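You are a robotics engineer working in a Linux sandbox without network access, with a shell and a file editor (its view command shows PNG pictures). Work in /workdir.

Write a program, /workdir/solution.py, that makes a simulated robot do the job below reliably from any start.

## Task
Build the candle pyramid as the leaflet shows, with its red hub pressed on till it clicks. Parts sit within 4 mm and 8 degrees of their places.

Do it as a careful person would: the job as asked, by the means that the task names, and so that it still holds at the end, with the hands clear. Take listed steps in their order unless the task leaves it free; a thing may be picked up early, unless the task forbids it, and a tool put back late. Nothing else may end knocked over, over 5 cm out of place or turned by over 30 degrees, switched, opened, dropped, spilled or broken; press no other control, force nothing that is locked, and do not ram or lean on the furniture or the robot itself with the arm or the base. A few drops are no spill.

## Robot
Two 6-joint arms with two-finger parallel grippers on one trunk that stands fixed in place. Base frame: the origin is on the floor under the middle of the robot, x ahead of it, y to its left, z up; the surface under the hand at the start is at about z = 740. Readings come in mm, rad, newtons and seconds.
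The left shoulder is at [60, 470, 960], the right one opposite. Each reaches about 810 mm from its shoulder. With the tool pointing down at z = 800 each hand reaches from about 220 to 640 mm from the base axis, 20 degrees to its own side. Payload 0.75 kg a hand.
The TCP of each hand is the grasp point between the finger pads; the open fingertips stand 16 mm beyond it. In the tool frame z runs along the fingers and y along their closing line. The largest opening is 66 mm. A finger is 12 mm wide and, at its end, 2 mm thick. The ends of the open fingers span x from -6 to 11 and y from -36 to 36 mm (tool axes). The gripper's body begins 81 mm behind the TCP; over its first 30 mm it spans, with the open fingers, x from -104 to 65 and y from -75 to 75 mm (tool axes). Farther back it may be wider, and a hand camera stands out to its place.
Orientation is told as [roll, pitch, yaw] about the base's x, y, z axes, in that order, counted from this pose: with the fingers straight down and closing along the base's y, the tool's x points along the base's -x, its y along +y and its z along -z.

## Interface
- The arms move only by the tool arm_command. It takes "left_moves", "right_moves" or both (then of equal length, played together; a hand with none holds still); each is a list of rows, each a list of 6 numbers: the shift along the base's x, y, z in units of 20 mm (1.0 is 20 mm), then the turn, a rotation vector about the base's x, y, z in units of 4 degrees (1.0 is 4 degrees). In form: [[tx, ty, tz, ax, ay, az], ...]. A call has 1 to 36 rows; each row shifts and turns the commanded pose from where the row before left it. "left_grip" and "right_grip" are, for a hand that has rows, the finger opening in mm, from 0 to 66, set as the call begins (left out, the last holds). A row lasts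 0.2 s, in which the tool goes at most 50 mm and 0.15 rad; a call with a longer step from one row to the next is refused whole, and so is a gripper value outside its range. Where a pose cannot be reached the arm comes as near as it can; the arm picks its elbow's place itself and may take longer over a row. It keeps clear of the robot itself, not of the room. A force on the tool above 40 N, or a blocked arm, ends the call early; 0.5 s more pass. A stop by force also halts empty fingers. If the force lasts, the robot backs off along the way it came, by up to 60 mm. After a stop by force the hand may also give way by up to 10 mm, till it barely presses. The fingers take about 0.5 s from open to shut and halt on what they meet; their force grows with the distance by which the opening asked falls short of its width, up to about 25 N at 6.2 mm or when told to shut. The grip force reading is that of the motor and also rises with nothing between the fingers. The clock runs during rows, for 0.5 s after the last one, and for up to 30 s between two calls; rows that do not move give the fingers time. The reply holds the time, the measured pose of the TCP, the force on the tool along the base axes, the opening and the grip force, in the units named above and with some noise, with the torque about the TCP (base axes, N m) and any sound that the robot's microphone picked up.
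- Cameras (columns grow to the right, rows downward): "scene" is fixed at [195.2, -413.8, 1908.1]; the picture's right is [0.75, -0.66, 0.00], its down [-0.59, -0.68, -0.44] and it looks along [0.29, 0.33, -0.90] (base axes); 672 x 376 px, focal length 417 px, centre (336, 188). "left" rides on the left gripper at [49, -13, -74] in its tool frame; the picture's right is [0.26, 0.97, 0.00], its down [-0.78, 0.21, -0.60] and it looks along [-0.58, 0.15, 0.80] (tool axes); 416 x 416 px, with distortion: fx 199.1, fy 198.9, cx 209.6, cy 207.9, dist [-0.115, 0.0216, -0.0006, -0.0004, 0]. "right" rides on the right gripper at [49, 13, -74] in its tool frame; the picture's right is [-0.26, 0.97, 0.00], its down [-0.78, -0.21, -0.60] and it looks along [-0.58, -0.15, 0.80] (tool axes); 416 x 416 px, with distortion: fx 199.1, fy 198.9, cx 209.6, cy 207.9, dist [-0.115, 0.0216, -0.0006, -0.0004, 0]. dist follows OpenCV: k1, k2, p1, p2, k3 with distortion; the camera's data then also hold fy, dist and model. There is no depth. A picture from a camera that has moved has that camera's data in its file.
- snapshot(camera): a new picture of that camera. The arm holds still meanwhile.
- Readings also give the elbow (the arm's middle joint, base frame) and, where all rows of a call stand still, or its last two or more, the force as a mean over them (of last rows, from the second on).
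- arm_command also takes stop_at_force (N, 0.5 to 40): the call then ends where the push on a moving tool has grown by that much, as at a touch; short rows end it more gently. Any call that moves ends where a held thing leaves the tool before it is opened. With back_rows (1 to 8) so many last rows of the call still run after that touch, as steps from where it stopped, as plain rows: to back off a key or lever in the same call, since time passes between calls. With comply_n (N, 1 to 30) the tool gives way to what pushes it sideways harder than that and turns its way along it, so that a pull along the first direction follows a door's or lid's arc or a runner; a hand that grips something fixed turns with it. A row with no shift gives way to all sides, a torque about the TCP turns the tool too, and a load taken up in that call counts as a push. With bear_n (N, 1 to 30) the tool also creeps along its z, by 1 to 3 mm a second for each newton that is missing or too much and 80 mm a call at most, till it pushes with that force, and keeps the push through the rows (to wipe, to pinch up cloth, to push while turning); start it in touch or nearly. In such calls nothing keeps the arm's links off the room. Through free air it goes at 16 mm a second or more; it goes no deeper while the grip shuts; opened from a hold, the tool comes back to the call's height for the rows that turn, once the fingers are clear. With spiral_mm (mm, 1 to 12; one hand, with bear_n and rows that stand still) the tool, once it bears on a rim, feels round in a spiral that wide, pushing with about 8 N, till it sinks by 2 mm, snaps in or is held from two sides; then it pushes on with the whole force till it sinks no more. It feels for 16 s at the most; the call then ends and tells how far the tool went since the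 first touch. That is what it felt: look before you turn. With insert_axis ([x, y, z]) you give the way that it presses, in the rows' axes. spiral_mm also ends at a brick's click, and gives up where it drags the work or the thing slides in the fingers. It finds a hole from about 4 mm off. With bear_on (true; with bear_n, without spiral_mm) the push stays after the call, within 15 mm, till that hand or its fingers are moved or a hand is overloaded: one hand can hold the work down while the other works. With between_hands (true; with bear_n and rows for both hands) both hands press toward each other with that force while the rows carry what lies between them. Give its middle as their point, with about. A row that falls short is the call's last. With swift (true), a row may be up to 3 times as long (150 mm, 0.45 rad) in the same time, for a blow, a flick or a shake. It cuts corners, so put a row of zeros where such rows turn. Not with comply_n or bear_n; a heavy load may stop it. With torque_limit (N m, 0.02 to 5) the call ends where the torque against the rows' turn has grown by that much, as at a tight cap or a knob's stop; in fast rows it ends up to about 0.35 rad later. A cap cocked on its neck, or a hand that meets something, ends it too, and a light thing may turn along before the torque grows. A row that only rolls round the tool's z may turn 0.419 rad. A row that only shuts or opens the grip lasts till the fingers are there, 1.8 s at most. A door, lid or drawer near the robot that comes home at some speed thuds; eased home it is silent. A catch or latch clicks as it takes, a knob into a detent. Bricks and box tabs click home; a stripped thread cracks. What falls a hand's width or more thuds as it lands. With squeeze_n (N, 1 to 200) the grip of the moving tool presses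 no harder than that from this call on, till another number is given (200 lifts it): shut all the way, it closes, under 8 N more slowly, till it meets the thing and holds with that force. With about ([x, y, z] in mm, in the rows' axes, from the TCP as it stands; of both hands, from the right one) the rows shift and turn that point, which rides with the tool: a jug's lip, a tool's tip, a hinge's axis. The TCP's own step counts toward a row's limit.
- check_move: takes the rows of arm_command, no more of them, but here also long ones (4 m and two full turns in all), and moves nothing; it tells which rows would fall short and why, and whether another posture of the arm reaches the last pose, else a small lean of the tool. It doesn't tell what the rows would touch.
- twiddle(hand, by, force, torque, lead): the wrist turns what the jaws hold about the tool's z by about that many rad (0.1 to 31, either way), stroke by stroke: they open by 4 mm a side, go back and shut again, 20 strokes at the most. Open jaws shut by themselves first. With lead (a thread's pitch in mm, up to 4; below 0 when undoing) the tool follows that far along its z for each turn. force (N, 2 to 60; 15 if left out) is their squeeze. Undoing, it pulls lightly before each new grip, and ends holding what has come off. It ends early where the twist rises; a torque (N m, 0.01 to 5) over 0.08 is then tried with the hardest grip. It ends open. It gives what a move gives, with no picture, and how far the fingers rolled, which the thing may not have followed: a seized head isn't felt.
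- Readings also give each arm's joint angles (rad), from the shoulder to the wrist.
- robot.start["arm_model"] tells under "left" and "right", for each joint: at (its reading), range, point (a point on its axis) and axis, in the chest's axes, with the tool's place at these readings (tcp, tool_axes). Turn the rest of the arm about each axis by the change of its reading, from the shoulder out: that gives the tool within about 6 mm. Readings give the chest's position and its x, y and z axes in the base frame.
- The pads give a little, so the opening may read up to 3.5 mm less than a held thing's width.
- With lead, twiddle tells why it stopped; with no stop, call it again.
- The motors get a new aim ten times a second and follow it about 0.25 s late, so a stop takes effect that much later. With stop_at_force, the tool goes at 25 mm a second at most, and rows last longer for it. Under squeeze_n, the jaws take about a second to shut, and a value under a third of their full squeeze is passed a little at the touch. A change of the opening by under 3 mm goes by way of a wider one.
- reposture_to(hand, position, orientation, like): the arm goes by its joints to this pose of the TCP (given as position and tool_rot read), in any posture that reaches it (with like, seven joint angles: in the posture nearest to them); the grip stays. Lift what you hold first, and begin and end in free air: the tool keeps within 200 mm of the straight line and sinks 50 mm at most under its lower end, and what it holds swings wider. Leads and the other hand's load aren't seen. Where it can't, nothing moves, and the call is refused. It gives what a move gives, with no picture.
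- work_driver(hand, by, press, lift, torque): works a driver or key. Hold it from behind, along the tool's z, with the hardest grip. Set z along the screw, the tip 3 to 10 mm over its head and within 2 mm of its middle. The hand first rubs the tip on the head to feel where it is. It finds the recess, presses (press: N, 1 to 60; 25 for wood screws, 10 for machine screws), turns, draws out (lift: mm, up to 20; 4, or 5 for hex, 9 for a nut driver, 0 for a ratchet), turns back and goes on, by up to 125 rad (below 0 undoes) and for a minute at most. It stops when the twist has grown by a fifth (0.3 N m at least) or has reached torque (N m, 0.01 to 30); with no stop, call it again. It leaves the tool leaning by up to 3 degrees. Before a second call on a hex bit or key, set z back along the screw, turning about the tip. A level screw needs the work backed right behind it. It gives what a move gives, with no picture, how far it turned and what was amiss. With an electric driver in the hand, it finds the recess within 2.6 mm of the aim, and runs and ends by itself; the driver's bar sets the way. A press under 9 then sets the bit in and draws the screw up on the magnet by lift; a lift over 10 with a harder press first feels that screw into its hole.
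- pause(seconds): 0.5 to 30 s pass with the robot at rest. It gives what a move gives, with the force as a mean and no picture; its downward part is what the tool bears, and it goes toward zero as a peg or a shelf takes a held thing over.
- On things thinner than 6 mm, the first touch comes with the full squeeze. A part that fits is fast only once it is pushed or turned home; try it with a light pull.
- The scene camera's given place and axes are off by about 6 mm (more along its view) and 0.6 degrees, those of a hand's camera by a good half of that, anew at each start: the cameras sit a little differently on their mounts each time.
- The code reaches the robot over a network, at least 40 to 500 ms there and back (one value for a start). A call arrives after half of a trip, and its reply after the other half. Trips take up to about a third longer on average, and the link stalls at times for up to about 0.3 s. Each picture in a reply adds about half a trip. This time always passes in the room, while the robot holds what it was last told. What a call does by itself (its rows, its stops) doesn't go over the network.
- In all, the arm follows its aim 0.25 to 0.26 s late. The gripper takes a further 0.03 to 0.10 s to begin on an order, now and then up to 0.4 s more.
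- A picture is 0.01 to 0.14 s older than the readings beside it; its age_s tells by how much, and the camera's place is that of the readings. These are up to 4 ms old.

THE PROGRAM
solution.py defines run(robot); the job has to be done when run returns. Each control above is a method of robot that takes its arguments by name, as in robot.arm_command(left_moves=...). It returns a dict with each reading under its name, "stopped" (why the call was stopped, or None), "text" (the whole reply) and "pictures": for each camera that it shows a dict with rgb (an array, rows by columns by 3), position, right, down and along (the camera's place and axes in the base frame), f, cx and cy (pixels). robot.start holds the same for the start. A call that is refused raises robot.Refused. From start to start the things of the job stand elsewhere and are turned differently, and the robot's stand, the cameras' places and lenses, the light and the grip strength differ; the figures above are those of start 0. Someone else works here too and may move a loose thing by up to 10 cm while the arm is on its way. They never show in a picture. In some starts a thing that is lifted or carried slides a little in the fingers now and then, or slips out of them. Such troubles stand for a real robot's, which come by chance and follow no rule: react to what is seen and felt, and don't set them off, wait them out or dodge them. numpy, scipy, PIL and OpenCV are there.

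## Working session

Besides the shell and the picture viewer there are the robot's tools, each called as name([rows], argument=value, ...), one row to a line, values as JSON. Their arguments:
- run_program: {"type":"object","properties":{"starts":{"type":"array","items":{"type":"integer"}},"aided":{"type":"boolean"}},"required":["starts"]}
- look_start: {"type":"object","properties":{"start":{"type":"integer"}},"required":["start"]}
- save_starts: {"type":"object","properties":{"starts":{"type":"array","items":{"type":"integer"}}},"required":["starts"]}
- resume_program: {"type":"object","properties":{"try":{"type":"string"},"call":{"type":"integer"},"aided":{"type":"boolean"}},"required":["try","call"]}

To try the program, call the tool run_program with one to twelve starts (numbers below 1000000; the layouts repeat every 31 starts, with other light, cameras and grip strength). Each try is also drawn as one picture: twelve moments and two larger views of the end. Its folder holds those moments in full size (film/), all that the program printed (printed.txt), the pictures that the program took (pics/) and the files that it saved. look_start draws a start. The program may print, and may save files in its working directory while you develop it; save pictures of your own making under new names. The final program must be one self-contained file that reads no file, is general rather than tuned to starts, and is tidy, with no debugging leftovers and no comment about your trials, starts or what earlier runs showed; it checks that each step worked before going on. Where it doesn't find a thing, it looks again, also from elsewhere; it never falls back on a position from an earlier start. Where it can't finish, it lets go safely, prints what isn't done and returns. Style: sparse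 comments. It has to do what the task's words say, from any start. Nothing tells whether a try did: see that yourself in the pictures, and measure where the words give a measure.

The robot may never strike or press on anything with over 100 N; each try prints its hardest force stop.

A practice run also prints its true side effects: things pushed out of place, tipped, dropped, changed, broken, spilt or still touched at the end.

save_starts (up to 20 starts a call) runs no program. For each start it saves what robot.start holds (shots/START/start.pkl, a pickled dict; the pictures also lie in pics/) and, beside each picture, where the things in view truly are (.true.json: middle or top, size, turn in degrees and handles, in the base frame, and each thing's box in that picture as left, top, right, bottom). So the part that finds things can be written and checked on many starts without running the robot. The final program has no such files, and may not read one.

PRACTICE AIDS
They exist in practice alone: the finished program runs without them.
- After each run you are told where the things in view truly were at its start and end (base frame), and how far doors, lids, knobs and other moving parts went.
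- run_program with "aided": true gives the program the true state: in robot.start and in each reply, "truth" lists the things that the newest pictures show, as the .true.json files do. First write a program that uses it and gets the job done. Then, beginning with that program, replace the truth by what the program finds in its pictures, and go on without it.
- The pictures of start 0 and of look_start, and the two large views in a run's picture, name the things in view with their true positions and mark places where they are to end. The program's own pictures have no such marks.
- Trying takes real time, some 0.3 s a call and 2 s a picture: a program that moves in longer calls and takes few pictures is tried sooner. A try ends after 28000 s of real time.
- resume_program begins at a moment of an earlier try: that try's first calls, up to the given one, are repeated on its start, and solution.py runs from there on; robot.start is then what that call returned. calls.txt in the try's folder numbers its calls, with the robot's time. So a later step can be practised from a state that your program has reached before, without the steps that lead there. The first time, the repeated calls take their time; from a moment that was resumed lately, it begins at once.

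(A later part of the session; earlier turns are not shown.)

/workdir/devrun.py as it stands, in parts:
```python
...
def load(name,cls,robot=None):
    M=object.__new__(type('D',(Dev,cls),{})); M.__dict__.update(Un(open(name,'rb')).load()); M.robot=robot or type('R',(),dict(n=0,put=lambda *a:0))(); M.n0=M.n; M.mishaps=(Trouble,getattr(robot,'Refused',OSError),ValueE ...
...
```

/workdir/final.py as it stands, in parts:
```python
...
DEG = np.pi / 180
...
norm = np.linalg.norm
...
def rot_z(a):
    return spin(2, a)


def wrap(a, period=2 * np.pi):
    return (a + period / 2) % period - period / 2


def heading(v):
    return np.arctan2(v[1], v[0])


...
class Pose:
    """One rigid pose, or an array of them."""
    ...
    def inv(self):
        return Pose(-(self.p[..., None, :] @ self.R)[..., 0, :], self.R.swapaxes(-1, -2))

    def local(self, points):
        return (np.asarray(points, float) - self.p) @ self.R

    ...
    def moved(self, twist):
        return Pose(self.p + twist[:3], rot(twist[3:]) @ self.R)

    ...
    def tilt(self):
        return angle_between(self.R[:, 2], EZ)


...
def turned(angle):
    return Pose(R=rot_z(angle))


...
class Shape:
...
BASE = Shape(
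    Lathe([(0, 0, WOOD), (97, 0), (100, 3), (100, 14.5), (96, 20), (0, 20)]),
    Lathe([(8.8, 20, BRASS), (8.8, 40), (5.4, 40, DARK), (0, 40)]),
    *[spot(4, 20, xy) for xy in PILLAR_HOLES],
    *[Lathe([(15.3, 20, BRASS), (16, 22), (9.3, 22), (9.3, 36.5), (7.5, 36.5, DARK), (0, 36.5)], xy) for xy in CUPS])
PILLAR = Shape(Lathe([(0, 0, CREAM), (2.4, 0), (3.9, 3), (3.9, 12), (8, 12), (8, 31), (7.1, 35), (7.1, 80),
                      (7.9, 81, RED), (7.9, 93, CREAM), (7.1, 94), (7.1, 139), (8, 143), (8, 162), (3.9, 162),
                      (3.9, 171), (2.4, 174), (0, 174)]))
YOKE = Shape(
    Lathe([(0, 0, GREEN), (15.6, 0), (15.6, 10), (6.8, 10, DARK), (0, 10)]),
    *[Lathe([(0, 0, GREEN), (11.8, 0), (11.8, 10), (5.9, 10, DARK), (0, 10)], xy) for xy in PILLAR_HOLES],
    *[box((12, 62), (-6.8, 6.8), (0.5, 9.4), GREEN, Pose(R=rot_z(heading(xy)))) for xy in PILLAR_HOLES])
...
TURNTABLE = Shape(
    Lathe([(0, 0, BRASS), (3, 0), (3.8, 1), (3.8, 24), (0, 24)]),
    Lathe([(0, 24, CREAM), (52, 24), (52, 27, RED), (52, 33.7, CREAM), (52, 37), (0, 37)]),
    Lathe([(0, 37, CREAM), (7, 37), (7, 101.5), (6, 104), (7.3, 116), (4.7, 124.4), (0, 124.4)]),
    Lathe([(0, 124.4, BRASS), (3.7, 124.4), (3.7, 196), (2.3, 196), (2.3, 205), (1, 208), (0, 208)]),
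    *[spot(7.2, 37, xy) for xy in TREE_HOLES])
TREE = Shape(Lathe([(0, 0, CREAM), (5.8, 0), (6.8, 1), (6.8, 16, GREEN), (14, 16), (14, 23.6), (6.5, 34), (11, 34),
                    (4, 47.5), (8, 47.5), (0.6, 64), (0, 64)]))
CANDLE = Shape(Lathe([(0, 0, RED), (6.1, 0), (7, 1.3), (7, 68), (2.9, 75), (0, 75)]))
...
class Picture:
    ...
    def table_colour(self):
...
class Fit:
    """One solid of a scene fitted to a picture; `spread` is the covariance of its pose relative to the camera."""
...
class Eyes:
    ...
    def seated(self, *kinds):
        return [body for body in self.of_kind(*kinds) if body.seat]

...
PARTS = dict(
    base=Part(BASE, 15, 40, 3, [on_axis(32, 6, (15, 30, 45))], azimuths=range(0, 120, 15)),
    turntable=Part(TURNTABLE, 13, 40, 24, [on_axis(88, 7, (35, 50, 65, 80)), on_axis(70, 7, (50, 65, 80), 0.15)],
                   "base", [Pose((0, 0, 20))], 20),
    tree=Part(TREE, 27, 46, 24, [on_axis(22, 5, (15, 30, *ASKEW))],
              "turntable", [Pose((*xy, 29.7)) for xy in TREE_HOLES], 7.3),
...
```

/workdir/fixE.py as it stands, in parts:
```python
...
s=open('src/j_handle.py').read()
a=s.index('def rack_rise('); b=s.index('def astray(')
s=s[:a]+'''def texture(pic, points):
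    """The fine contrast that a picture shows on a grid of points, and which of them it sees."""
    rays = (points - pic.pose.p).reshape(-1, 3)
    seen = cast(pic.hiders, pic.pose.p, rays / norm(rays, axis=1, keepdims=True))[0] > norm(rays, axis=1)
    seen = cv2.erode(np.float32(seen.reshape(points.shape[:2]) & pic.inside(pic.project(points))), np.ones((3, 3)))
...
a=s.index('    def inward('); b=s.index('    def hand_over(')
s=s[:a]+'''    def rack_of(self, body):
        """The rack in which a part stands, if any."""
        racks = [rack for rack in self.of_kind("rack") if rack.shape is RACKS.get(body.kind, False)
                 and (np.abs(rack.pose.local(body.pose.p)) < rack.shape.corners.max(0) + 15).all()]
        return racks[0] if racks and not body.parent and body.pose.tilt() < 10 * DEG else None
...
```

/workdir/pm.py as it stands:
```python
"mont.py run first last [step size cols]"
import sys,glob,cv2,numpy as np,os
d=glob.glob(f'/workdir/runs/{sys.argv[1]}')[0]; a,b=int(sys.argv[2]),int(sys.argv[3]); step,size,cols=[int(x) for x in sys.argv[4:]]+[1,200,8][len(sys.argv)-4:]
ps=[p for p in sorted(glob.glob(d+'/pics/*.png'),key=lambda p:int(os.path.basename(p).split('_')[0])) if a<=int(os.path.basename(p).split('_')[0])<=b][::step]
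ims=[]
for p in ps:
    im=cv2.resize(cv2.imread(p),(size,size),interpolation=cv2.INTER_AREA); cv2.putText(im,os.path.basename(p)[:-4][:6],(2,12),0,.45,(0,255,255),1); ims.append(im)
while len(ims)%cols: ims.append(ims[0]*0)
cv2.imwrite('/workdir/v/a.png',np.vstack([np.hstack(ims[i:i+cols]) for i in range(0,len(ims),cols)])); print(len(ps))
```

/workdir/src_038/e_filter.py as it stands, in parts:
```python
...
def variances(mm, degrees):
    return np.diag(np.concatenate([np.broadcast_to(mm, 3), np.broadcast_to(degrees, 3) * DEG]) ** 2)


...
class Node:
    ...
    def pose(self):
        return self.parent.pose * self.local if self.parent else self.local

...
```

View /workdir/v/a.png

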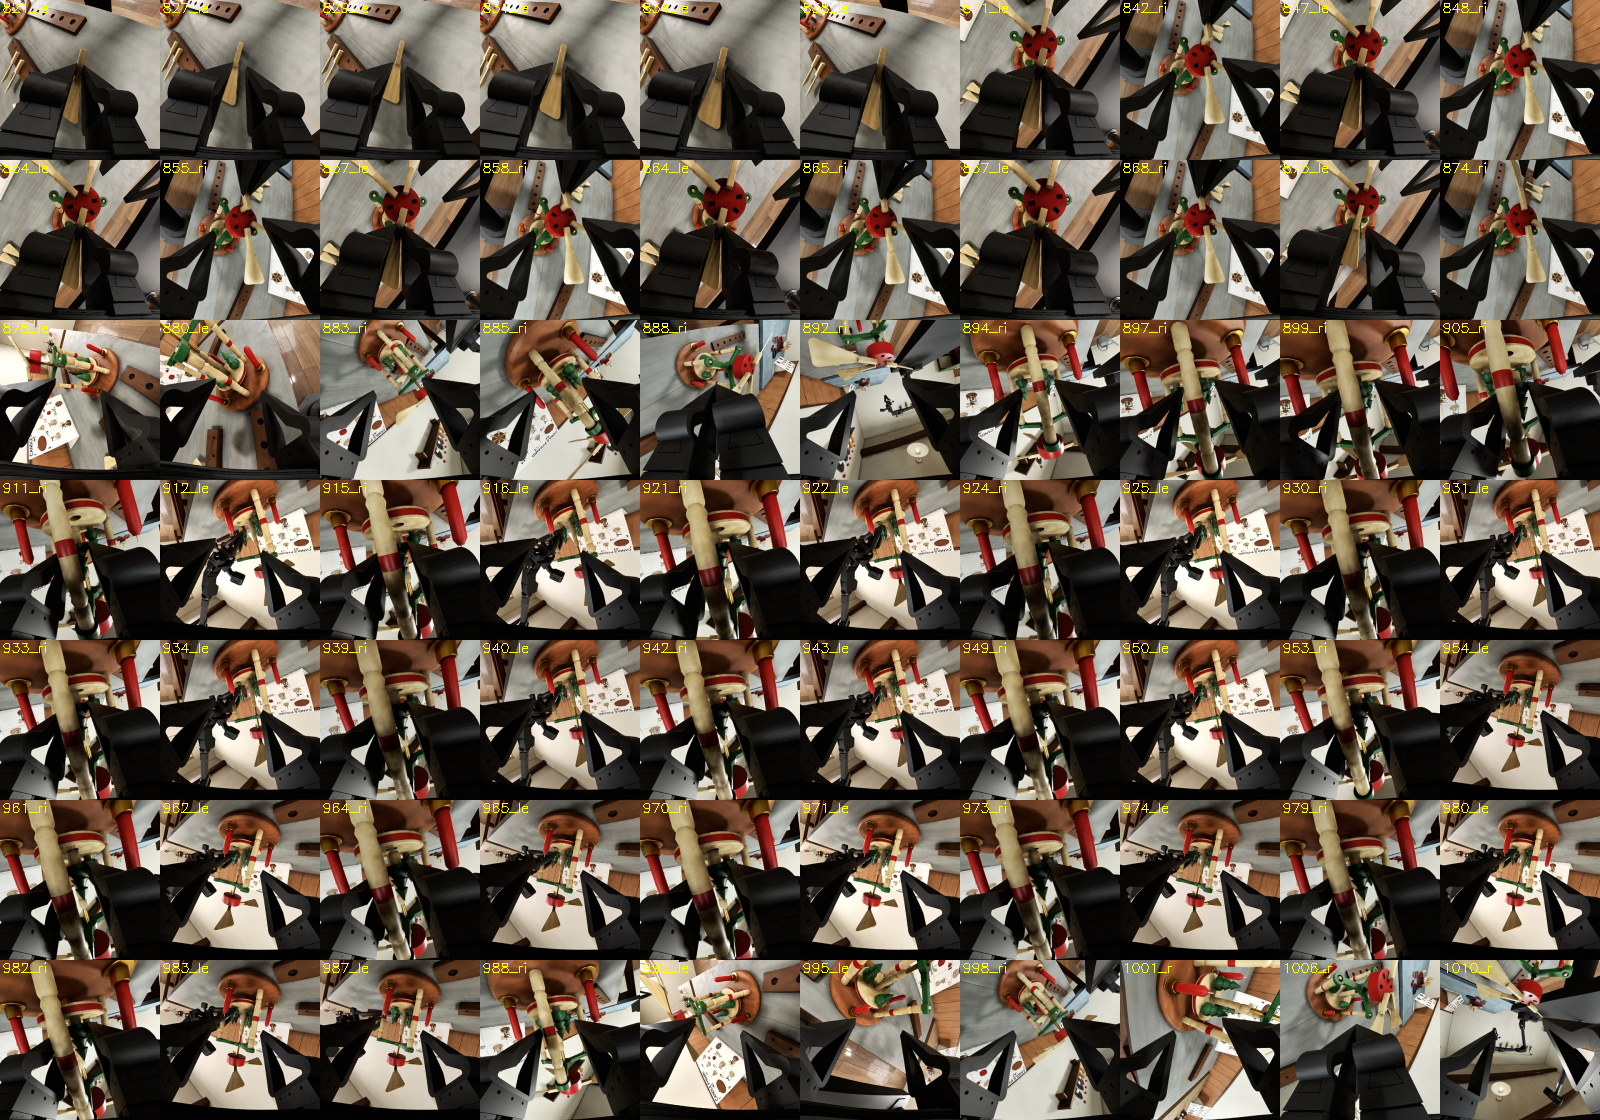

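```bash
cd /workdir && python pm.py 038_start404 878 899 1 400 4; cp v/a.png v/b.png; python pm.py 038_start404 990 1062 1 200 8
```

```text
9
24
```

View /workdir/v/b.png

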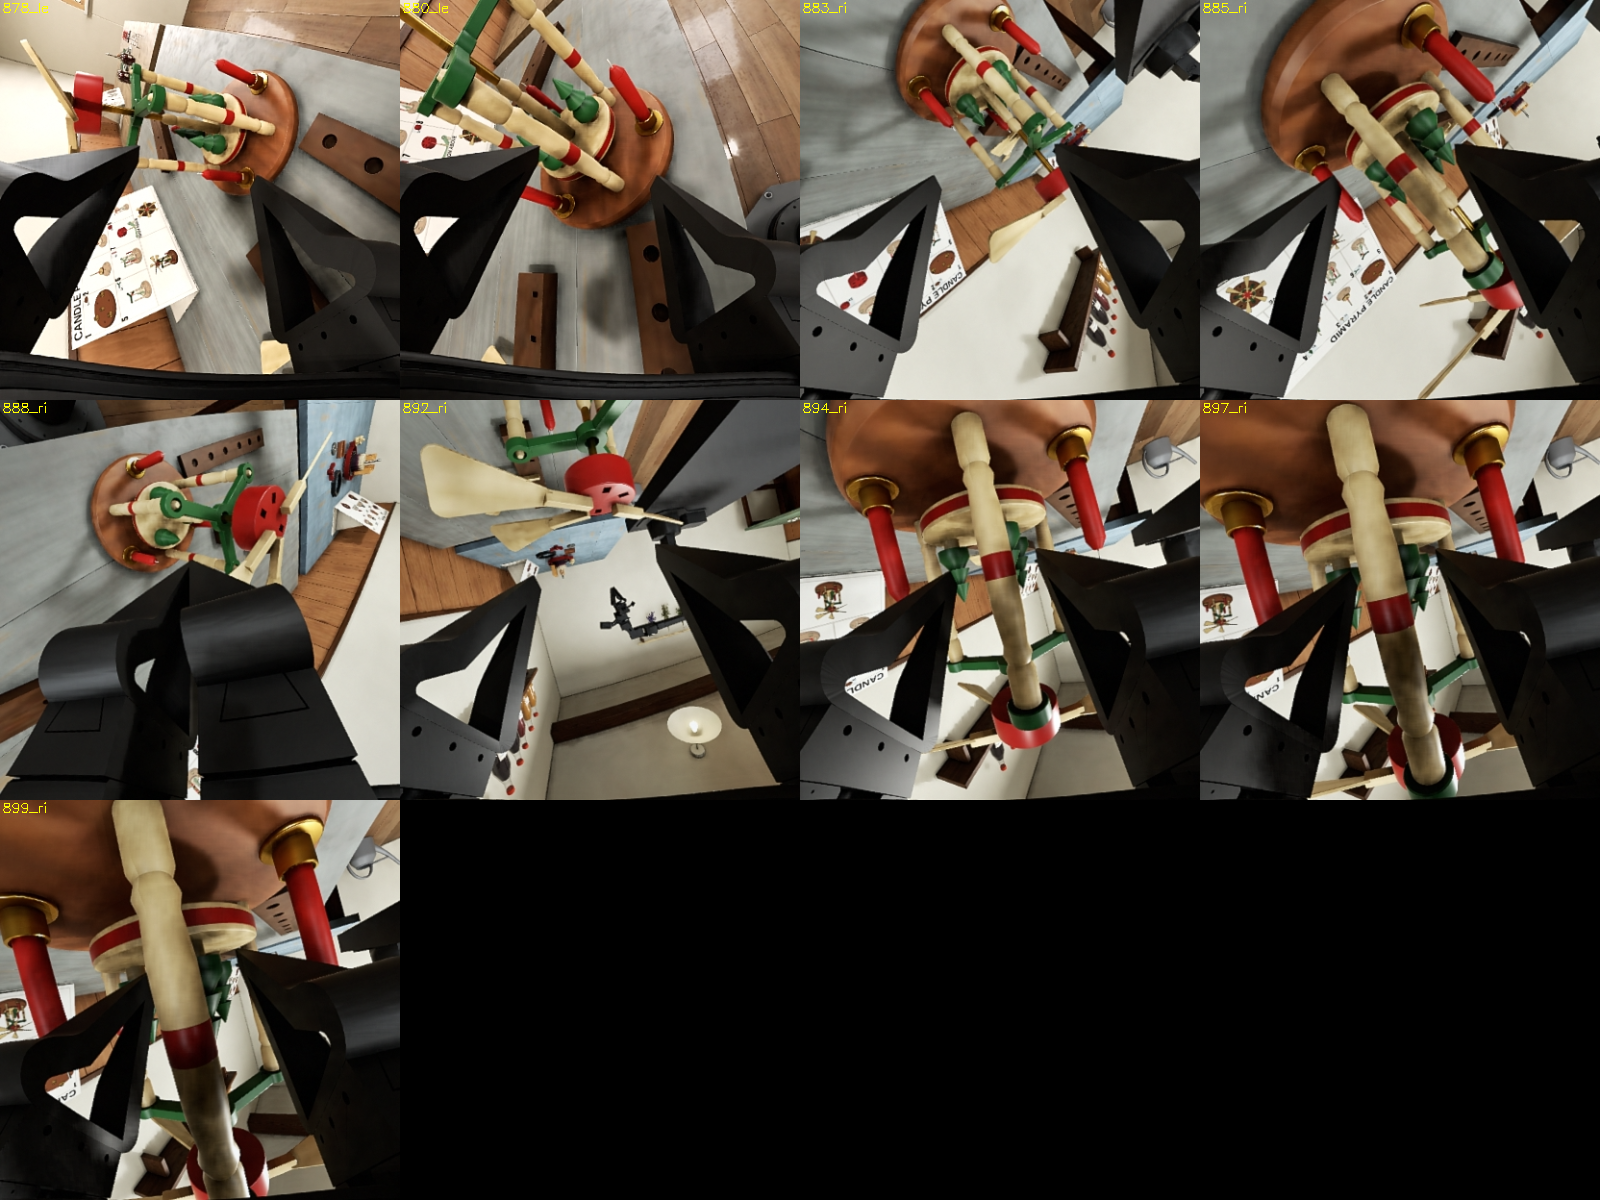

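View /workdir/v/a.png

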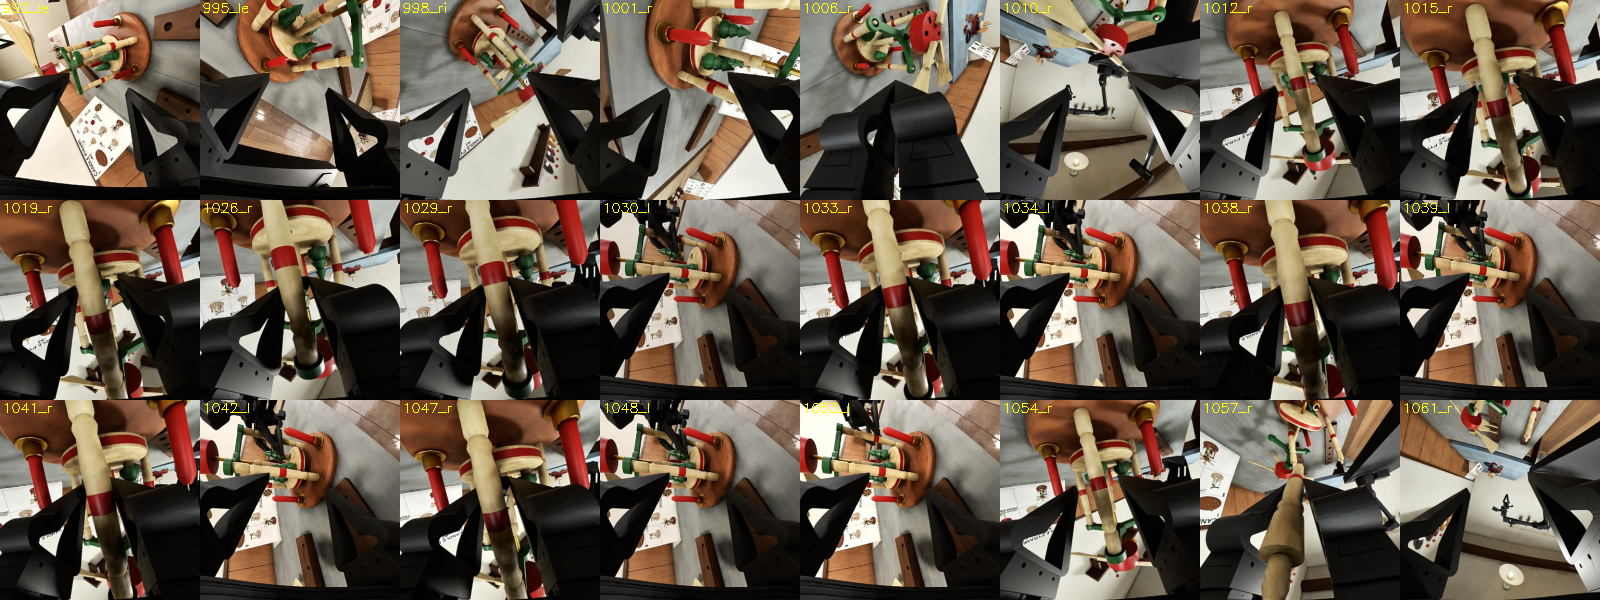

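```bash
cd /workdir && cat runs/038_start404/pics/880_left.json | head -c 900; echo; python - <<'E'
import cv2,numpy as np
d='runs/038_start404/pics/'
ims=[]
for n,(x,y),r in (('878_left',(220,125),60),('880_left',(180,135),80),('883_right',(190,100),60),('885_right',(215,160),80),('894_right',(195,150),80),('897_right',(185,165),100),('995_left',(250,70),70),('1001_right',(250,110),100)):
    im=cv2.imread(d+n+'.png'); im=cv2.resize(im[max(y-r,0):y+r,x-r:x+r],(360,360),interpolation=cv2.INTER_CUBIC); cv2.putText(im,n,(2,12),0,.45,(0,255,255),1); ims.append(im)
cv2.imwrite('v/a.png',np.vstack([np.hstack(ims[:4]),np.hstack(ims[4:])]))
E
sed -n 1,291p src/d_vision.py | sed -n 48,291p
```

```text
{"position": [306.6, 43.5, 919.2], "right": [-0.8177, 0.036, -0.5745], "down": [0.2075, 0.9494, -0.2359], "along": [0.5369, -0.3121, -0.7837], "f": 199.1, "cx": 209.6, "cy": 207.9, "fy": 198.9, "dist": [-0.115, 0.0216, -0.0006, -0.0004, 0], "model": "radial", "age_s": 0.017}
    table = np.zeros((len(x), ANY), np.float32)
    for material, weight, mean, spread in COLOURS:
        table[:, material] += weight * (1 + (((x - mean) / spread) ** 2).sum(1) / 6) ** -4.5 / np.prod(spread)
    table /= table.sum(1, keepdims=True)
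    table[:, DARK] = table[:, BLACK]
    return table


class Picture:
    materials = material_table()

    def __init__(self, name, data):
        self.name = name
        self.rgb = np.asarray(data["rgb"])[..., :3].astype(np.float32)
        self.size = np.array(self.rgb.shape[1::-1])
        self.f = vec(data["f"], data.get("fy", data["f"]))
        self.c = vec(data["cx"], data["cy"]) + PIXEL_ORIGIN
        self.dist = np.array(data.get("dist", [0] * 5), float)
        u, _, vt = np.linalg.svd(np.array([data["right"], data["down"], data["along"]], float).T)
        self.told = self.pose = Pose(data["position"], u @ vt)
        self.white = vec(130, 130, 130)

    def pixels(self, flat):
        """From points of the ideal image plane to pixels."""
        k1, k2, p1, p2, k3 = self.dist
        x, y = flat[..., 0], flat[..., 1]
        r2 = x * x + y * y
        gain = 1 + r2 * (k1 + r2 * (k2 + r2 * k3))
        return np.stack([x * gain + 2 * p1 * x * y + p2 * (r2 + 2 * x * x),
                         y * gain + 2 * p2 * x * y + p1 * (r2 + 2 * y * y)], -1) * self.f + self.c

    def project(self, points):
        local = self.pose.local(points)
        return self.pixels(np.clip(local[..., :2] / np.maximum(local[..., 2:], 1), -3, 3))

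    def inside(self, uv, margin=3):
        return ((uv > margin) & (uv < self.size - 1 - margin)).all(-1)

    def rays_flat(self, flat):
        d = np.concatenate([flat, np.ones((len(flat), 1))], 1)
        return d / norm(d, axis=1, keepdims=True) @ self.pose.R.T

    def rays(self, uv):
        uv = np.asarray(uv, float).reshape(-1, 2)
        flat = (uv - self.c) / self.f
        for _ in range(12 if self.dist.any() else 0):
            flat = flat + (uv - self.pixels(flat)) / self.f
        return self.rays_flat(flat)

    def on_plane(self, uv, z):
        d = self.rays(uv)
        return self.pose.p + d * ((z - self.pose.p[2]) / np.minimum(d[:, 2:], -1e-3))

    def sample(self, uv):
        uv = uv.astype(np.float32)
        return cv2.remap(self.rgb, uv[..., 0], uv[..., 1], cv2.INTER_CUBIC, borderMode=cv2.BORDER_REPLICATE)

    def table_colour(self):
        grid = np.stack(np.meshgrid(np.arange(240, 680, 12), np.arange(-580, 580, 12), [TABLE_Z]), -1).reshape(-1, 3)
        uv = self.project(grid)
        u, v = uv[self.inside(uv)].astype(int).T
        rgb = self.rgb[v, u]
        grey = rgb[(rgb.min(1) > 0.68 * rgb.max(1)) & (rgb[:, 1] > 60) & (rgb[:, 1] < 215)]
        if len(grey) < 150:
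            return None
        return np.median(grey / grey[:, 1:2], 0) * np.percentile(grey[:, 1], 65)

    def classify(self, rgb):
        """Index into the table of materials."""
        k = (np.sqrt(np.maximum(rgb, 0) / (2.8 * self.white).astype(np.float32)) * LEVELS).astype(int)
        k = np.minimum(k, LEVELS - 1)
        return (k[..., 0] * LEVELS + k[..., 1]) * LEVELS + k[..., 2]

    def codes(self):
        return self.classify(self.rgb)

    def chance(self, material):
        return Picture.materials[:, material][self.codes]

    def lookup(self, image, points, outside=0.0):
        """Values of an image of this size where the points appear."""
        uv = self.project(points).astype(np.float32).reshape(-1, points.shape[-2], 2)
        return np.concatenate([cv2.remap(image, part, None, cv2.INTER_LINEAR, borderValue=outside)
                               for part in np.split(uv, range(30000, len(uv), 30000))]).reshape(points.shape[:-1])

    def coarse_rays(self):
        """Rays in the camera's axes, for every third pixel."""
        return self.rays(np.stack(np.meshgrid(*[np.arange(1, n, 3) for n in self.size]), -1)) @ self.pose.R

    def owners(self, scene):
        """For every third pixel, the index of the solid that it shows, or -1."""
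        return cast(scene, self.pose.p, self.coarse_rays @ self.pose.R.T)[1].reshape((self.size[1] + 1) // 3, -1)


class Outline:
    """The visible borders between materials on one solid of a scene, as the picture should show them."""

    def __init__(self, pic, scene, index, spacing=3.0):
        shape, pose = scene[index]
        eye = pose.local(pic.pose.p)
        step = [spacing * max(norm(piece.centre - eye), 60) / pic.f[0] for piece in shape.pieces]
        edges = [piece.edges(eye, s) for piece, s in zip(shape.pieces, step)]
        points, tangents = (np.concatenate(part) for part in zip(*edges))
        to_camera = pic.pose.inv() * pose
        local, along = to_camera(points), tangents @ to_camera.R.T
        flat = local[:, :2] / np.maximum(local[:, 2:], 1)
        keep = (local[:, 2] > 15) & pic.inside(pic.pixels(flat), 5)
        points, local, along, flat = points[keep], local[keep], along[keep], flat[keep]
        along = along[:, :2] - flat * along[:, 2:]
        normals = along[:, ::-1] * (1, -1) / (norm(along, axis=1, keepdims=True) + 1e-12)
        probes = flat + normals * vec(-1.3, -0.25, 0.25, 1.3)[:, None, None] / pic.f[0]
        rays = pic.rays_flat(probes.reshape(-1, 2))
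        depth, owner, material = (a.reshape(4, -1) for a in cast(scene, pic.pose.p, rays))
        distance = norm(local, axis=1)
        own = (owner[1:3] == index) & (np.abs(depth[1:3] - distance) < 4 + 0.02 * distance)
        flip = own[1] & (~own[0] | (material[1] == DARK))
        normals[flip] *= -1
        material[:, flip], owner[:, flip], depth[:, flip] = material[::-1, flip], owner[::-1, flip], depth[::-1, flip]
        plain = (material[2] == material[3]) & (material[0] != material[2])
        plain &= (material[0] == material[1]) | (owner[0] != index)
        in_front = (depth[2] > distance - 4 - 0.02 * distance) & (material[2] != BLACK) & (material[0] != BLACK)
        keep = own.any(0) & np.where(material[1] == BLACK, (owner[2] < 0) & (owner[3] < 0),
                                     (material[1] != material[2]) & plain & in_front)
        self.points, self.flat, self.normals = points[keep], flat[keep], normals[keep]
        self.inner, self.outer = material[1, keep], material[2, keep]
        self.offsets, self.strength = np.zeros((2, 2, len(self.points)))

    def search(self, pic, reach):
        """Looks along each normal for such a border; keeps the two best places."""
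        n = len(self.points)
        if not n:
            return
        reach = int(np.ceil(2 * reach))
        t = np.arange(-reach - 6, reach + 7) / 2
        side = self.normals[:, ::-1] * (1, -1) / pic.f[0]
        line = self.flat[:, None] + self.normals[:, None] * t[:, None] / pic.f[0]
        rgb = sum(pic.sample(pic.pixels(line + offset * side[:, None])) for offset in (0.6, -0.6)) / 2
        codes = pic.classify(rgb)
        inner = Picture.materials[codes, self.inner[:, None]]
        known = (self.outer != ANY)[:, None]
        outer = np.where(known, Picture.materials[codes, np.minimum(self.outer, ANY - 1)[:, None]], 1 - inner)
        m = 2 * reach + 1
        before = np.maximum(inner[:, 2:2 + m], inner[:, 4:4 + m])
        after = np.maximum(outer[:, 8:8 + m], outer[:, 10:10 + m])
        leaves = 1 - np.minimum(inner[:, 8:8 + m], inner[:, 10:10 + m])
        light = rgb.mean(2) + 8
        darker = np.clip(3 - 3 * np.minimum(light[:, 8:8 + m], light[:, 10:10 + m]) / light[:, 3:3 + m], 0, 1)
        hole = self.outer == DARK
        self.unlit = (light[:, reach + 2:reach + 11].max(1) < 0.36 * pic.white.mean()) & (self.inner != BLACK)
        after[hole] = leaves[hole] = darker[hole]
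        colour = rgb / pic.white.astype(np.float32)
        colour = colour - 0.6 * colour.mean(2, keepdims=True)
        slope = norm(colour[:, 2:] - colour[:, :-2], axis=2)
        low, mid, high = slope[:, 4:4 + m], slope[:, 5:5 + m], slope[:, 6:6 + m]
        score = np.minimum(mid / 0.06, 1) * np.sqrt(before * (0.7 * after + 0.3 * leaves)) * (mid >= low) * (mid > high)
        score = score * (0.75 + 0.25 * mid / (mid.max(1, keepdims=True) + 1e-6))
        rows = np.arange(n)
        for k in range(2):
            best = score.argmax(1)
            a, b, c = low[rows, best], mid[rows, best], high[rows, best]
            self.offsets[k] = t[best + 6] + np.clip(0.25 * (c - a) / np.maximum(2 * b - a - c, 1e-6), -0.3, 0.3)
            self.strength[k] = score[rows, best]
            score[rows, best] = 0
        self.strength[self.strength < 0.25] = 0

    def misfit(self, camera, pose, f, scale):
        """Residuals in pixels, their weights, and their slopes for a twist of the solid about its origin."""
        arms = self.points @ pose.R.T
        local = camera.local(arms + pose.p)
        z = np.maximum(local[:, 2:], 5)
        flat = local[:, :2] / z
        both = ((flat - self.flat) * self.normals).sum(1) * f - self.offsets
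        fit = self.strength / (1 + (both / scale) ** 2) ** 2
        pick = fit[1] > fit[0]
        g = np.concatenate([self.normals, -(self.normals * flat).sum(1, keepdims=True)], 1) * f / z @ camera.R.T
        return np.where(pick, both[1], both[0]), fit.max(0), np.concatenate([g, np.cross(arms, g)], 1)

    def slide(self, pic, reach):
        """Coarse search: the shift in the picture at which the outline best encloses its colours."""
        reach = int(reach)
        pad, side = reach + 8, 2 * reach + 1
        score = np.zeros((side, side), np.float32)
        plain = np.flatnonzero(self.inner != DARK)
        plain = plain[::1 + len(plain) // 120]
        for material in set(self.inner[plain]):
            chance = np.pad(cv2.GaussianBlur(pic.chance(material), (0, 0), 1.2), pad, mode="edge")
            some = plain[self.inner[plain] == material]
            for way in (-1, 1):
                probes = pic.pixels(self.flat[some] + way * 2.2 * self.normals[some] / pic.f[0])
                for u, v in probes.round().astype(int) + 8:
                    score -= way * chance[v:v + side, u:u + side]
        steps = np.arange(-reach, reach + 1)
        score = score / max(len(plain), 1) - 0.12 * (steps ** 2 + steps[:, None] ** 2) / reach ** 2
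        shift = steps[list(np.unravel_index(score.argmax(), score.shape)[::-1])]
        uv = pic.pixels(self.flat)
        moved = pic.rays(uv + shift) @ pic.pose.R
        self.offsets = np.tile(((moved[:, :2] / moved[:, 2:] - self.flat) * self.normals).sum(1) * pic.f[0], (2, 1))
        self.strength = np.ones_like(self.offsets)


class Fit:
    """One solid of a scene fitted to a picture; `spread` is the covariance of its pose relative to the camera."""

    def __init__(self, pic, scene, index, spread):
        scene = list(scene)
        shape, start = scene[index]
        self.pose, self.count, self.support = start, 0, 0.0
        outline = Outline(pic, scene, index)
        if len(outline.points) < 8:
            return
        slopes = outline.misfit(pic.pose, start, pic.f[0], 1)[2]
        self.doubt = doubt = np.sqrt(((slopes @ spread) * slopes).sum(1).mean())
        stages = [None, 7, 4, 2] if doubt > 2.5 else [6, 3, 2] if doubt > 1.2 else [3, 2]
        prior, drawn = np.linalg.inv(spread), start
        for reach in stages:
            if norm(self.pose(shape.corners[::5]) - drawn(shape.corners[::5]), axis=1).max() > 0.8:
                scene[index], drawn = (shape, self.pose), self.pose
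                outline = Outline(pic, scene, index)
                if len(outline.points) < 8:
                    return
            if reach:
                outline.search(pic, reach)
            else:
                outline.slide(pic, min(4.5 * doubt, 70))
            for k in range(4 if reach else 2):
                scale = max(0.8, reach / (1.2 + k)) if reach else 200
                r, w, slopes = outline.misfit(pic.pose, self.pose, pic.f[0], scale)
                w = w * (4 / max(1, reach - 2) if reach else 0.05)
                # Blur and lighting widen or narrow a whole outline a little; that offset is left free.
                common, total = slopes.T @ w, w.sum() + 30
                self.weight = slopes.T * w @ slopes - np.outer(common, common) / total
                self.pull = common * (w @ r) / total - slopes.T @ (w * r)
                step = np.linalg.solve(self.weight + prior, self.pull - prior @ start.twist_to(self.pose))
                self.pose, self.pull = self.pose.moved(step), self.pull - self.weight @ step
        borne_out = (w > 0) & (np.abs(r) < 1)
        self.outline, self.count = outline, int((borne_out | ~outline.unlit).sum())
        self.support = borne_out.sum() / max(self.count, 0.6 * len(r))

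    @property
    def evidence(self):
        """How much the picture speaks for (above 0) or against the solid being here."""
        return (self.support - 0.62) * np.clip((self.count - 10) / 30, 0, 1)
```

View /workdir/v/a.png

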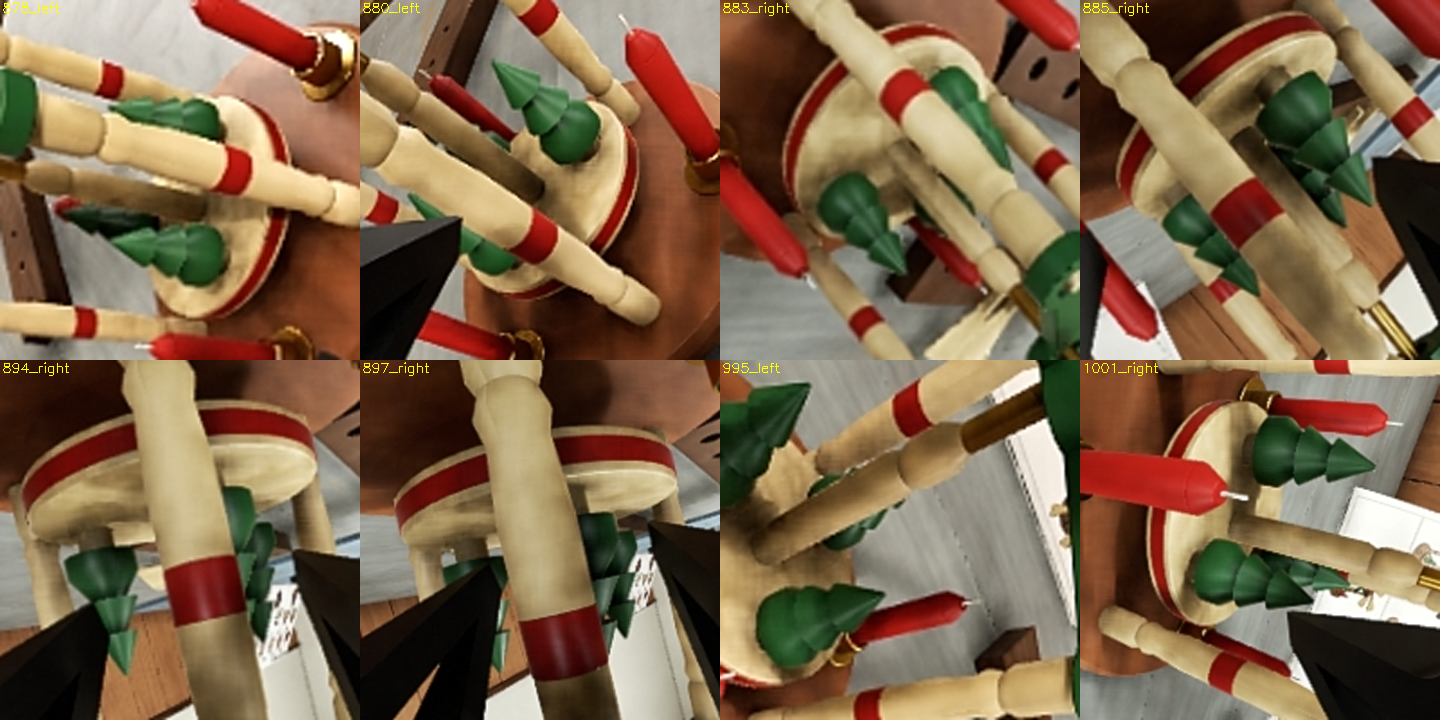

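```bash
cd /workdir && cat > t104.py <<'E'
"offline: trees and hub yaw in single pictures of an unlogged run"
from devrun import *
import json
def get(run,n):
    f=glob.glob(f'runs/{run}/pics/{n:03d}_*.png')[0]; d=json.load(open(f[:-3]+'json')); d['rgb']=cv2.imread(f)[...,::-1]
    p=Picture(f.split('_')[-1][:-4],d); w=p.table_colour()
    if w is not None: p.white=w
    return p
def analyse(run,n,B,show):
    pic=get(run,n); fixed=[(BASE,B)]+[(PILLAR,B*s) for s in PARTS['pillar'].seats]+[(CANDLE,B*s) for s in PARTS['candle'].seats]+[(YOKE,B*Pose((0,0,170)))]
    whole=Shape(*[p for p in BASE.pieces])
    best=None
    for k in range(12):
        R=Pose().moved(np.r_[0,0,0,np.random.default_rng(k).normal(0,3*DEG*(k>0),3)]); pic.pose=pic.told*R
        f=Fit(pic,fixed+[(TURNTABLE,B*Pose((0,0,20)))],0,variances(12,4))
        if not best or f.support*f.count>best[0]: best=f.support*f.count,B*f.pose.inv()*pic.pose,f.support
    pic.pose=best[1]
    f=Fit(pic,fixed+[(TURNTABLE,B*Pose((0,0,20)))],0,variances(3,2)); pic.pose=B*f.pose.inv()*pic.pose
    T=Fit(pic,[(TURNTABLE,B*Pose((0,0,20)))]+fixed,0,variances(2,(2,2,0.1))).pose
    sc=[]
    for a in range(0,120,4):
        tr=[(TREE,T*turned(a*DEG)*s) for s in PARTS['tree'].seats]
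        fs=[Fit(pic,tr+[(TURNTABLE,T*turned(a*DEG))]+fixed,k,variances(2,3)) for k in range(3)]
        sc.append((sum(f.support*f.count*(f.support>.5) for f in fs)-3*sum(norm(f.pose.p-t[1].p) for f,t in zip(fs,tr)),a,fs,tr))
    _,a,fs,tr=max(sc,key=lambda s:s[0])
    print(n,pic.name,'base %.2f'%f.support,'trees yaw',a,[(f.count,round(f.support,2),t[1].local(f.pose.p).round(1).tolist(),round(float((T.inv()*f.pose).tilt()/DEG),1)) for f,t in zip(fs,tr) if f.support>.5])
B=Pose((420,-106,740),rot_z(-89*DEG))
for n in map(int,sys.argv[1:]): analyse('038_start404',n,B,0)
E
time python t104.py 878 880 883 885 993 995 998 1001 2>&1 | sed 's/np.float64//g'; sed -n 1,75p src/e_filter.py
```

```text
878 left base 0.87 trees yaw 44 [(11, (1.0), [0.2, -0.2, 0.3], 0.1), (33, (1.0), [0.7, 0.0, -0.2], 1.3), (16, (1.0), [0.6, 0.6, -0.4], 1.3)]
880 left base 0.90 trees yaw 44 [(20, (0.9), [0.3, 0.6, 0.2], 0.6), (55, (1.0), [1.5, 0.8, -1.0], 1.6)]
883 right base 0.95 trees yaw 48 [(40, (0.98), [-0.3, -0.5, -1.6], 0.9), (19, (0.53), [1.9, 0.5, -0.6], 1.9), (15, (1.0), [-1.0, 0.6, 1.1], 0.8)]
885 right base 0.66 trees yaw 40 [(41, (0.85), [0.2, 0.8, 0.4], 0.6), (10, (0.7), [-0.5, -0.3, 0.5], 0.4), (56, (0.95), [0.4, 0.9, 0.3], 1.4)]
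Traceback (most recent call last):
  File "/workdir/t104.py", line 28, in <module>
    for n in map(int,sys.argv[1:]): analyse('038_start404',n,B,0)
                                    ~~~~~~~^^^^^^^^^^^^^^^^^^^^^^
  File "/workdir/t104.py", line 10, in analyse
    pic=get(run,n); fixed=[(BASE,B)]+[(PILLAR,B*s) for s in PARTS['pillar'].seats]+[(CANDLE,B*s) for s in PARTS['candle'].seats]+[(YOKE,B*Pose((0,0,170)))]
  File "/workdir/t104.py", line 5, in get
    f=glob.glob(f'runs/{run}/pics/{n:03d}_*.png')[0]; d=json.load(open(f[:-3]+'json')); d['rgb']=cv2.imread(f)[...,::-1]
      ~~~~~~~~~~~~~~~~~~~~~~~~~~~~~~~~~~~~~~~~~~~^^^
IndexError: list index out of range


# ---------------------------------------------------------------- what is known

def variances(mm, degrees):
    return np.diag(np.concatenate([np.broadcast_to(mm, 3), np.broadcast_to(degrees, 3) * DEG]) ** 2)


class Filter:
    """The joint covariance of all nodes."""

    def __init__(self):
        self.nodes, self.cov = [], np.zeros((0, 0))

    def add(self, node, cov):
        n = len(self.cov)
        self.cov = np.pad(self.cov, (0, len(cov)))
        self.cov[n:, n:] = cov
        self.nodes.append(node)
        return slice(n, len(self.cov))

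    def relative(self, camera, node):
        return node.slopes() - lever(node.pose.p - camera.pose.p) @ camera.slopes()

    def spread(self, camera, node):
        slopes = self.relative(camera, node)
        return slopes @ self.cov @ slopes.T

    def update(self, camera, node, fit):
        seen_from, done = camera.pose, np.zeros(len(self.cov))
        ray = fit.pose(node.shape.centre) - seen_from.p
        floor = variances(0.1 + 0.0005 * norm(ray), 0.1)
        floor[:3, :3] += np.outer(ray, ray) * 0.003 ** 2
        to_origin = lever(fit.pose.p - seen_from.p - ray)
        soften = np.linalg.inv(np.eye(6) + fit.weight @ to_origin @ floor @ to_origin.T)
        weight, pull = soften @ fit.weight, soften @ fit.pull
        for _ in range(3):
            back = seen_from * camera.pose.inv()
            slopes = in_axes(back.R) @ self.relative(camera, node)
            gap = (back * node.pose).twist_to(fit.pose) + slopes @ done
            gain = self.cov @ slopes.T @ np.linalg.inv(np.eye(6) + weight @ slopes @ self.cov @ slopes.T)
            change = gain @ (weight @ gap + pull) - done
            done += change
            for other in self.nodes:
                other.correct(change[other.index])
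            if np.abs(slopes[3:] @ change).max() < 0.003:
                break
        self.cov -= gain @ weight @ slopes @ self.cov
        self.cov = (self.cov + self.cov.T) / 2


class Node:
    """Something whose pose relative to its parent is estimated."""

    def __init__(self, known, local, cov, parent=None):
        self.known, self.local, self.parent = known, local, parent
        self.index = known.add(self, cov)

    @property
    def pose(self):
        return self.parent.pose * self.local if self.parent else self.local

    def own_slopes(self):
        return np.eye(6)

    def slopes(self):
        if self.parent:
            R = self.parent.pose.R
            slopes = lever(R @ self.local.p) @ self.parent.slopes()
        else:
            R, slopes = np.eye(3), np.zeros((6, len(self.known.cov)))
        slopes[:, self.index] += in_axes(R) @ self.own_slopes()
        return slopes

    def correct(self, change):
real	0m5.105s
user	0m4.973s
sys	0m0.096s
```

```bash
cd /workdir && grep -n "def stream" -A12 dev.py | head -30; sed -n 75,100p src/e_filter.py; cat > t105.py <<'E'
from devrun import *
for run in sorted(glob.glob('runs/037_*')+glob.glob('runs/034_*')):
    cks=sorted(glob.glob(run+'/ck_*.pkl'),key=lambda f:int(f.split('_')[-1][:-4])); out=[]; worst={}
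    for f in cks:
        try: M=load(f,Builder)
        except Exception as e: continue
        for b in M.seated('tree','candle','vane','pillar'):
            w=worst.setdefault(b.kind,np.zeros(3)); d=b.seat.local(b.local.p); w[:]=np.maximum(w,[norm(d[:2]),abs(d[2]),b.local.tilt()/DEG])
        if M.hub.seat: out.append((round(heading(M.hub.local.R[:,0])/DEG),[round(wrap(heading(b.local.p)-heading(b.seat.p))/DEG) for b in M.seated('tree')]))
    print(run[5:],out[:1],out[-1:],{k:v.round(1).tolist() for k,v in worst.items()})
E
time python t105.py
```

```text
121:def stream(run):
122-    f=open(rundir(run)+'/log.pks','rb'); L=[]
123-    while True:
124-        try: L.append(pickle.load(f))
125-        except Exception: return L
126-def files(run,L):
127-    F=sorted(glob.glob(rundir(run)+'/pics/*.png'),key=lambda f:int(os.path.basename(f).split('_')[0])); out={}
128-    for n in ('left','right','scene'):
129-        I=[i for i,e in enumerate(L) if n in (e[2].get('pictures') or {})]; G=[f for f in F if f.endswith(n+'.png')]
130-        for i,f in zip(I[::-1],G[::-1]) if len(G)>=len(I) else zip(I,G): out[i,n]=f
131-    return out
132-def calls(run):
133-    "the calls of a run, with their pictures"
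    def correct(self, change):
        self.local = self.local.moved(change)

    def loosen(self, cov):
        self.known.cov[self.index, self.index] += cov

    def put(self, parent, local, cov):
        self.parent, self.local = parent, local
        self.known.cov[self.index], self.known.cov[:, self.index] = 0, 0
        self.loosen(cov)


# ---------------------------------------------------------------- the arms

JOINT_LOW = vec(-3.0, -1.75, 0.45, -2.95, 0.25, -2.95)
JOINT_HIGH = vec(3.0, 1.17, 3.0, 2.95, 2.12, 2.95)
UPPER_ARM, FOREARM, HAND = vec(59.55, 0, 300), 300.0, 199.8
DOWN = np.diag([-1.0, 1, -1])
MOUNTS = {"left": Pose((48.85, -13.1, -73.3), rot(vec(-31.13, -23.98, 72.5) * DEG)),
          "right": Pose((48.2, 12.6, -74.1), rot(vec(-25.68, -33.38, 100.85) * DEG))}


def tool_axes(azimuth, tilt, roll=0.0):
    """The tool leaning from straight down toward an azimuth; with no roll its camera is on the lower side."""
    return rot_z(azimuth) @ rot_y(-np.asarray(tilt)) @ rot_z(roll) @ DOWN

034_start333 [(-148, [1, 0, 0])] [(-148, [-1])] {'tree': [1.0, 0.3, 0.7], 'pillar': [1.9, 1.0, 5.8], 'candle': [1.0, 2.0, 0.9], 'vane': [3.6, 4.5, 5.0]}
034_start334 [] [] {'tree': [4.9, 0.9, 8.4]}
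034_start335 [(93, [0, 1, 1])] [(94, [0, 1, 1])] {'tree': [0.7, 0.6, 0.9], 'pillar': [1.1, 1.2, 3.2], 'candle': [1.1, 1.0, 0.8], 'vane': [3.3, 5.5, 3.6]}
034_start336 [(3, [1, 1, 1])] [(3, [1, 1, 1])] {'tree': [5.3, 1.3, 0.6], 'pillar': [0.9, 0.6, 2.7], 'candle': [1.0, 0.6, 0.3], 'vane': [0.7, 0.9, 2.3]}
034_start337 [(92, [-1, 0, 1])] [(91, [-1, 0, 1])] {'tree': [0.9, 0.4, 0.7], 'pillar': [1.1, 0.6, 2.3], 'candle': [0.6, 0.8, 0.5], 'vane': [2.5, 1.6, 2.7]}
034_start339 [(135, [0, 0, 0])] [(134, [0, 0, 0])] {'tree': [0.6, 0.2, 0.4], 'pillar': [0.8, 0.6, 3.4], 'candle': [0.9, 0.6, 0.3], 'vane': [5.0, 1.3, 2.8]}
034_start340 [(-163, [-1, 0, 0])] [(-162, [-1, 0, 0])] {'tree': [2.1, 0.6, 2.2], 'pillar': [4.8, 1.5, 6.7], 'candle': [1.7, 1.3, 1.5], 'vane': [2.8, 2.3, 2.3]}
034_start343 [(62, [1, 0, 0])] [(63, [0, 0, -1])] {'tree': [2.2, 1.5, 1.1], 'pillar': [0.9, 1.0, 2.8], 'candle': [0.6, 0.9, 0.7], 'vane': [1.5, 1.6, 2.8]}
034_start345 [(-119, [0, 0, 1])] [(-120, [0, 0, 1])] {'tree': [1.0, 0.3, 0.9], 'pillar': [2.0, 2.1, 9.8], 'candle': [1.2, 0.8, 0.9], 'vane': [4.2, 1.9, 3.3]}
034_start352 [(-29, [0, -1, -2])] [(-28, [0, -1, -2])] {'tree': [1.5, 0.3, 1.2], 'pillar': [0.8, 1.1, 2.6], 'candle': [0.9, 0.6, 0.5], 'vane': [1.5, 2.3, 2.4]}
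034_start354 [(-58, [1, 1, 0])] [(-57, [1, 1, -1])] {'tree': [1.2, 0.3, 0.9], 'pillar': [0.9, 1.0, 2.8], 'candle': [1.2, 0.8, 0.6], 'vane': [2.7, 6.4, 3.8]}
034_start355 [(99, [-1, 1, -1])] [(100, [-1, 1, -1])] {'tree': [1.0, 0.4, 0.8], 'pillar': [1.7, 1.5, 3.1], 'candle': [1.9, 0.5, 1.6], 'vane': [1.5, 1.0, 2.9]}
037_start376 [(90, [1, -1, 0])] [(90, [1, -1, 0])] {'tree': [1.0, 0.3, 1.0], 'pillar': [1.1, 0.9, 2.3], 'candle': [1.1, 0.7, 0.4], 'vane': [0.5, 1.0, 2.8]}
037_start383 [] [] {'tree': [4.2, 0.8, 1.2], 'pillar': [0.8, 0.7, 0.8], 'candle': [0.8, 0.9, 0.2]}
037_start386 [(-121, [0, 0, 0])] [(-120, [0, 0, 0])] {'tree': [0.7, 0.5, 0.7], 'pillar': [1.0, 0.7, 3.0], 'candle': [1.0, 0.8, 0.5], 'vane': [1.8, 1.9, 2.7]}
037_start388 [] [] {'tree': [0.9, 0.3, 1.7], 'pillar': [0.7, 0.5, 0.3], 'candle': [0.8, 0.9, 1.2]}
037_start389 [(-76, [0, 1, 1])] [(-76, [0, 1, 1])] {'tree': [0.7, 0.3, 0.7], 'pillar': [2.0, 0.8, 2.8], 'candle': [1.2, 0.9, 0.5], 'vane': [3.1, 1.8, 2.3]}
037_start391 [(0, [0, 1, 0])] [(-1, [0, 1, 0])] {'tree': [1.1, 0.6, 1.8], 'pillar': [1.4, 1.1, 4.0], 'candle': [0.8, 0.8, 0.6], 'vane': [1.6, 2.0, 2.5]}
037_start395 [(153, [0, 1, 0])] [(153, [0, 1, 0])] {'tree': [0.8, 0.3, 0.4], 'pillar': [0.7, 0.9, 2.5], 'candle': [0.8, 0.9, 0.7], 'vane': [1.1, 1.0, 2.3]}
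037_start396 [(164, [0, 1, 0])] [(163, [0, 1, 0])] {'tree': [0.8, 0.4, 1.4], 'pillar': [1.0, 0.7, 3.1], 'candle': [0.9, 0.7, 0.2], 'vane': [1.3, 1.2, 3.8]}
037_start397 [(-105, [1, -1, 1])] [(-104, [1, -1, 1])] {'tree': [0.9, 0.2, 0.7], 'pillar': [1.1, 0.8, 3.2], 'candle': [0.7, 0.8, 0.6], 'vane': [3.1, 3.3, 5.0]}
037_start399 [(-105, [0, 1, 0])] [(-105, [0, 1, 0])] {'tree': [0.7, 0.4, 1.1], 'pillar': [1.3, 1.1, 3.0], 'candle': [0.7, 1.1, 0.7], 'vane': [0.9, 1.3, 2.9]}
037_start401 [(15, [1, 1, 1])] [(15, [0, 1, 1])] {'tree': [0.9, 0.3, 1.2], 'pillar': [1.0, 1.1, 2.9], 'candle': [1.0, 0.7, 0.5], 'vane': [2.1, 2.0, 3.6]}
037_start402 [(-136, [-1, 1, 0])] [(-136, [-1, 1, 1])] {'tree': [0.9, 0.6, 0.8], 'pillar': [1.6, 0.7, 3.3], 'candle': [2.2, 1.0, 1.8], 'vane': [0.5, 0.9, 2.7]}
real	0m2.973s
user	0m1.152s
sys	0m0.251s
```

```bash
cd /workdir && awk '$2>1000 && $2<1130 && NR%10==0' runs/038_start404/calls.txt | tr '\n' ';'; python pm.py 038_start404 585 720 1 200 8
```

```text
570 1012.6 s arm_command;580 1028.9 s arm_command;590 1051.3 s arm_command;600 1061.5 s arm_command;610 1075.7 s snapshot;620 1098.1 s arm_command;630 1112.4 s arm_command;50
```

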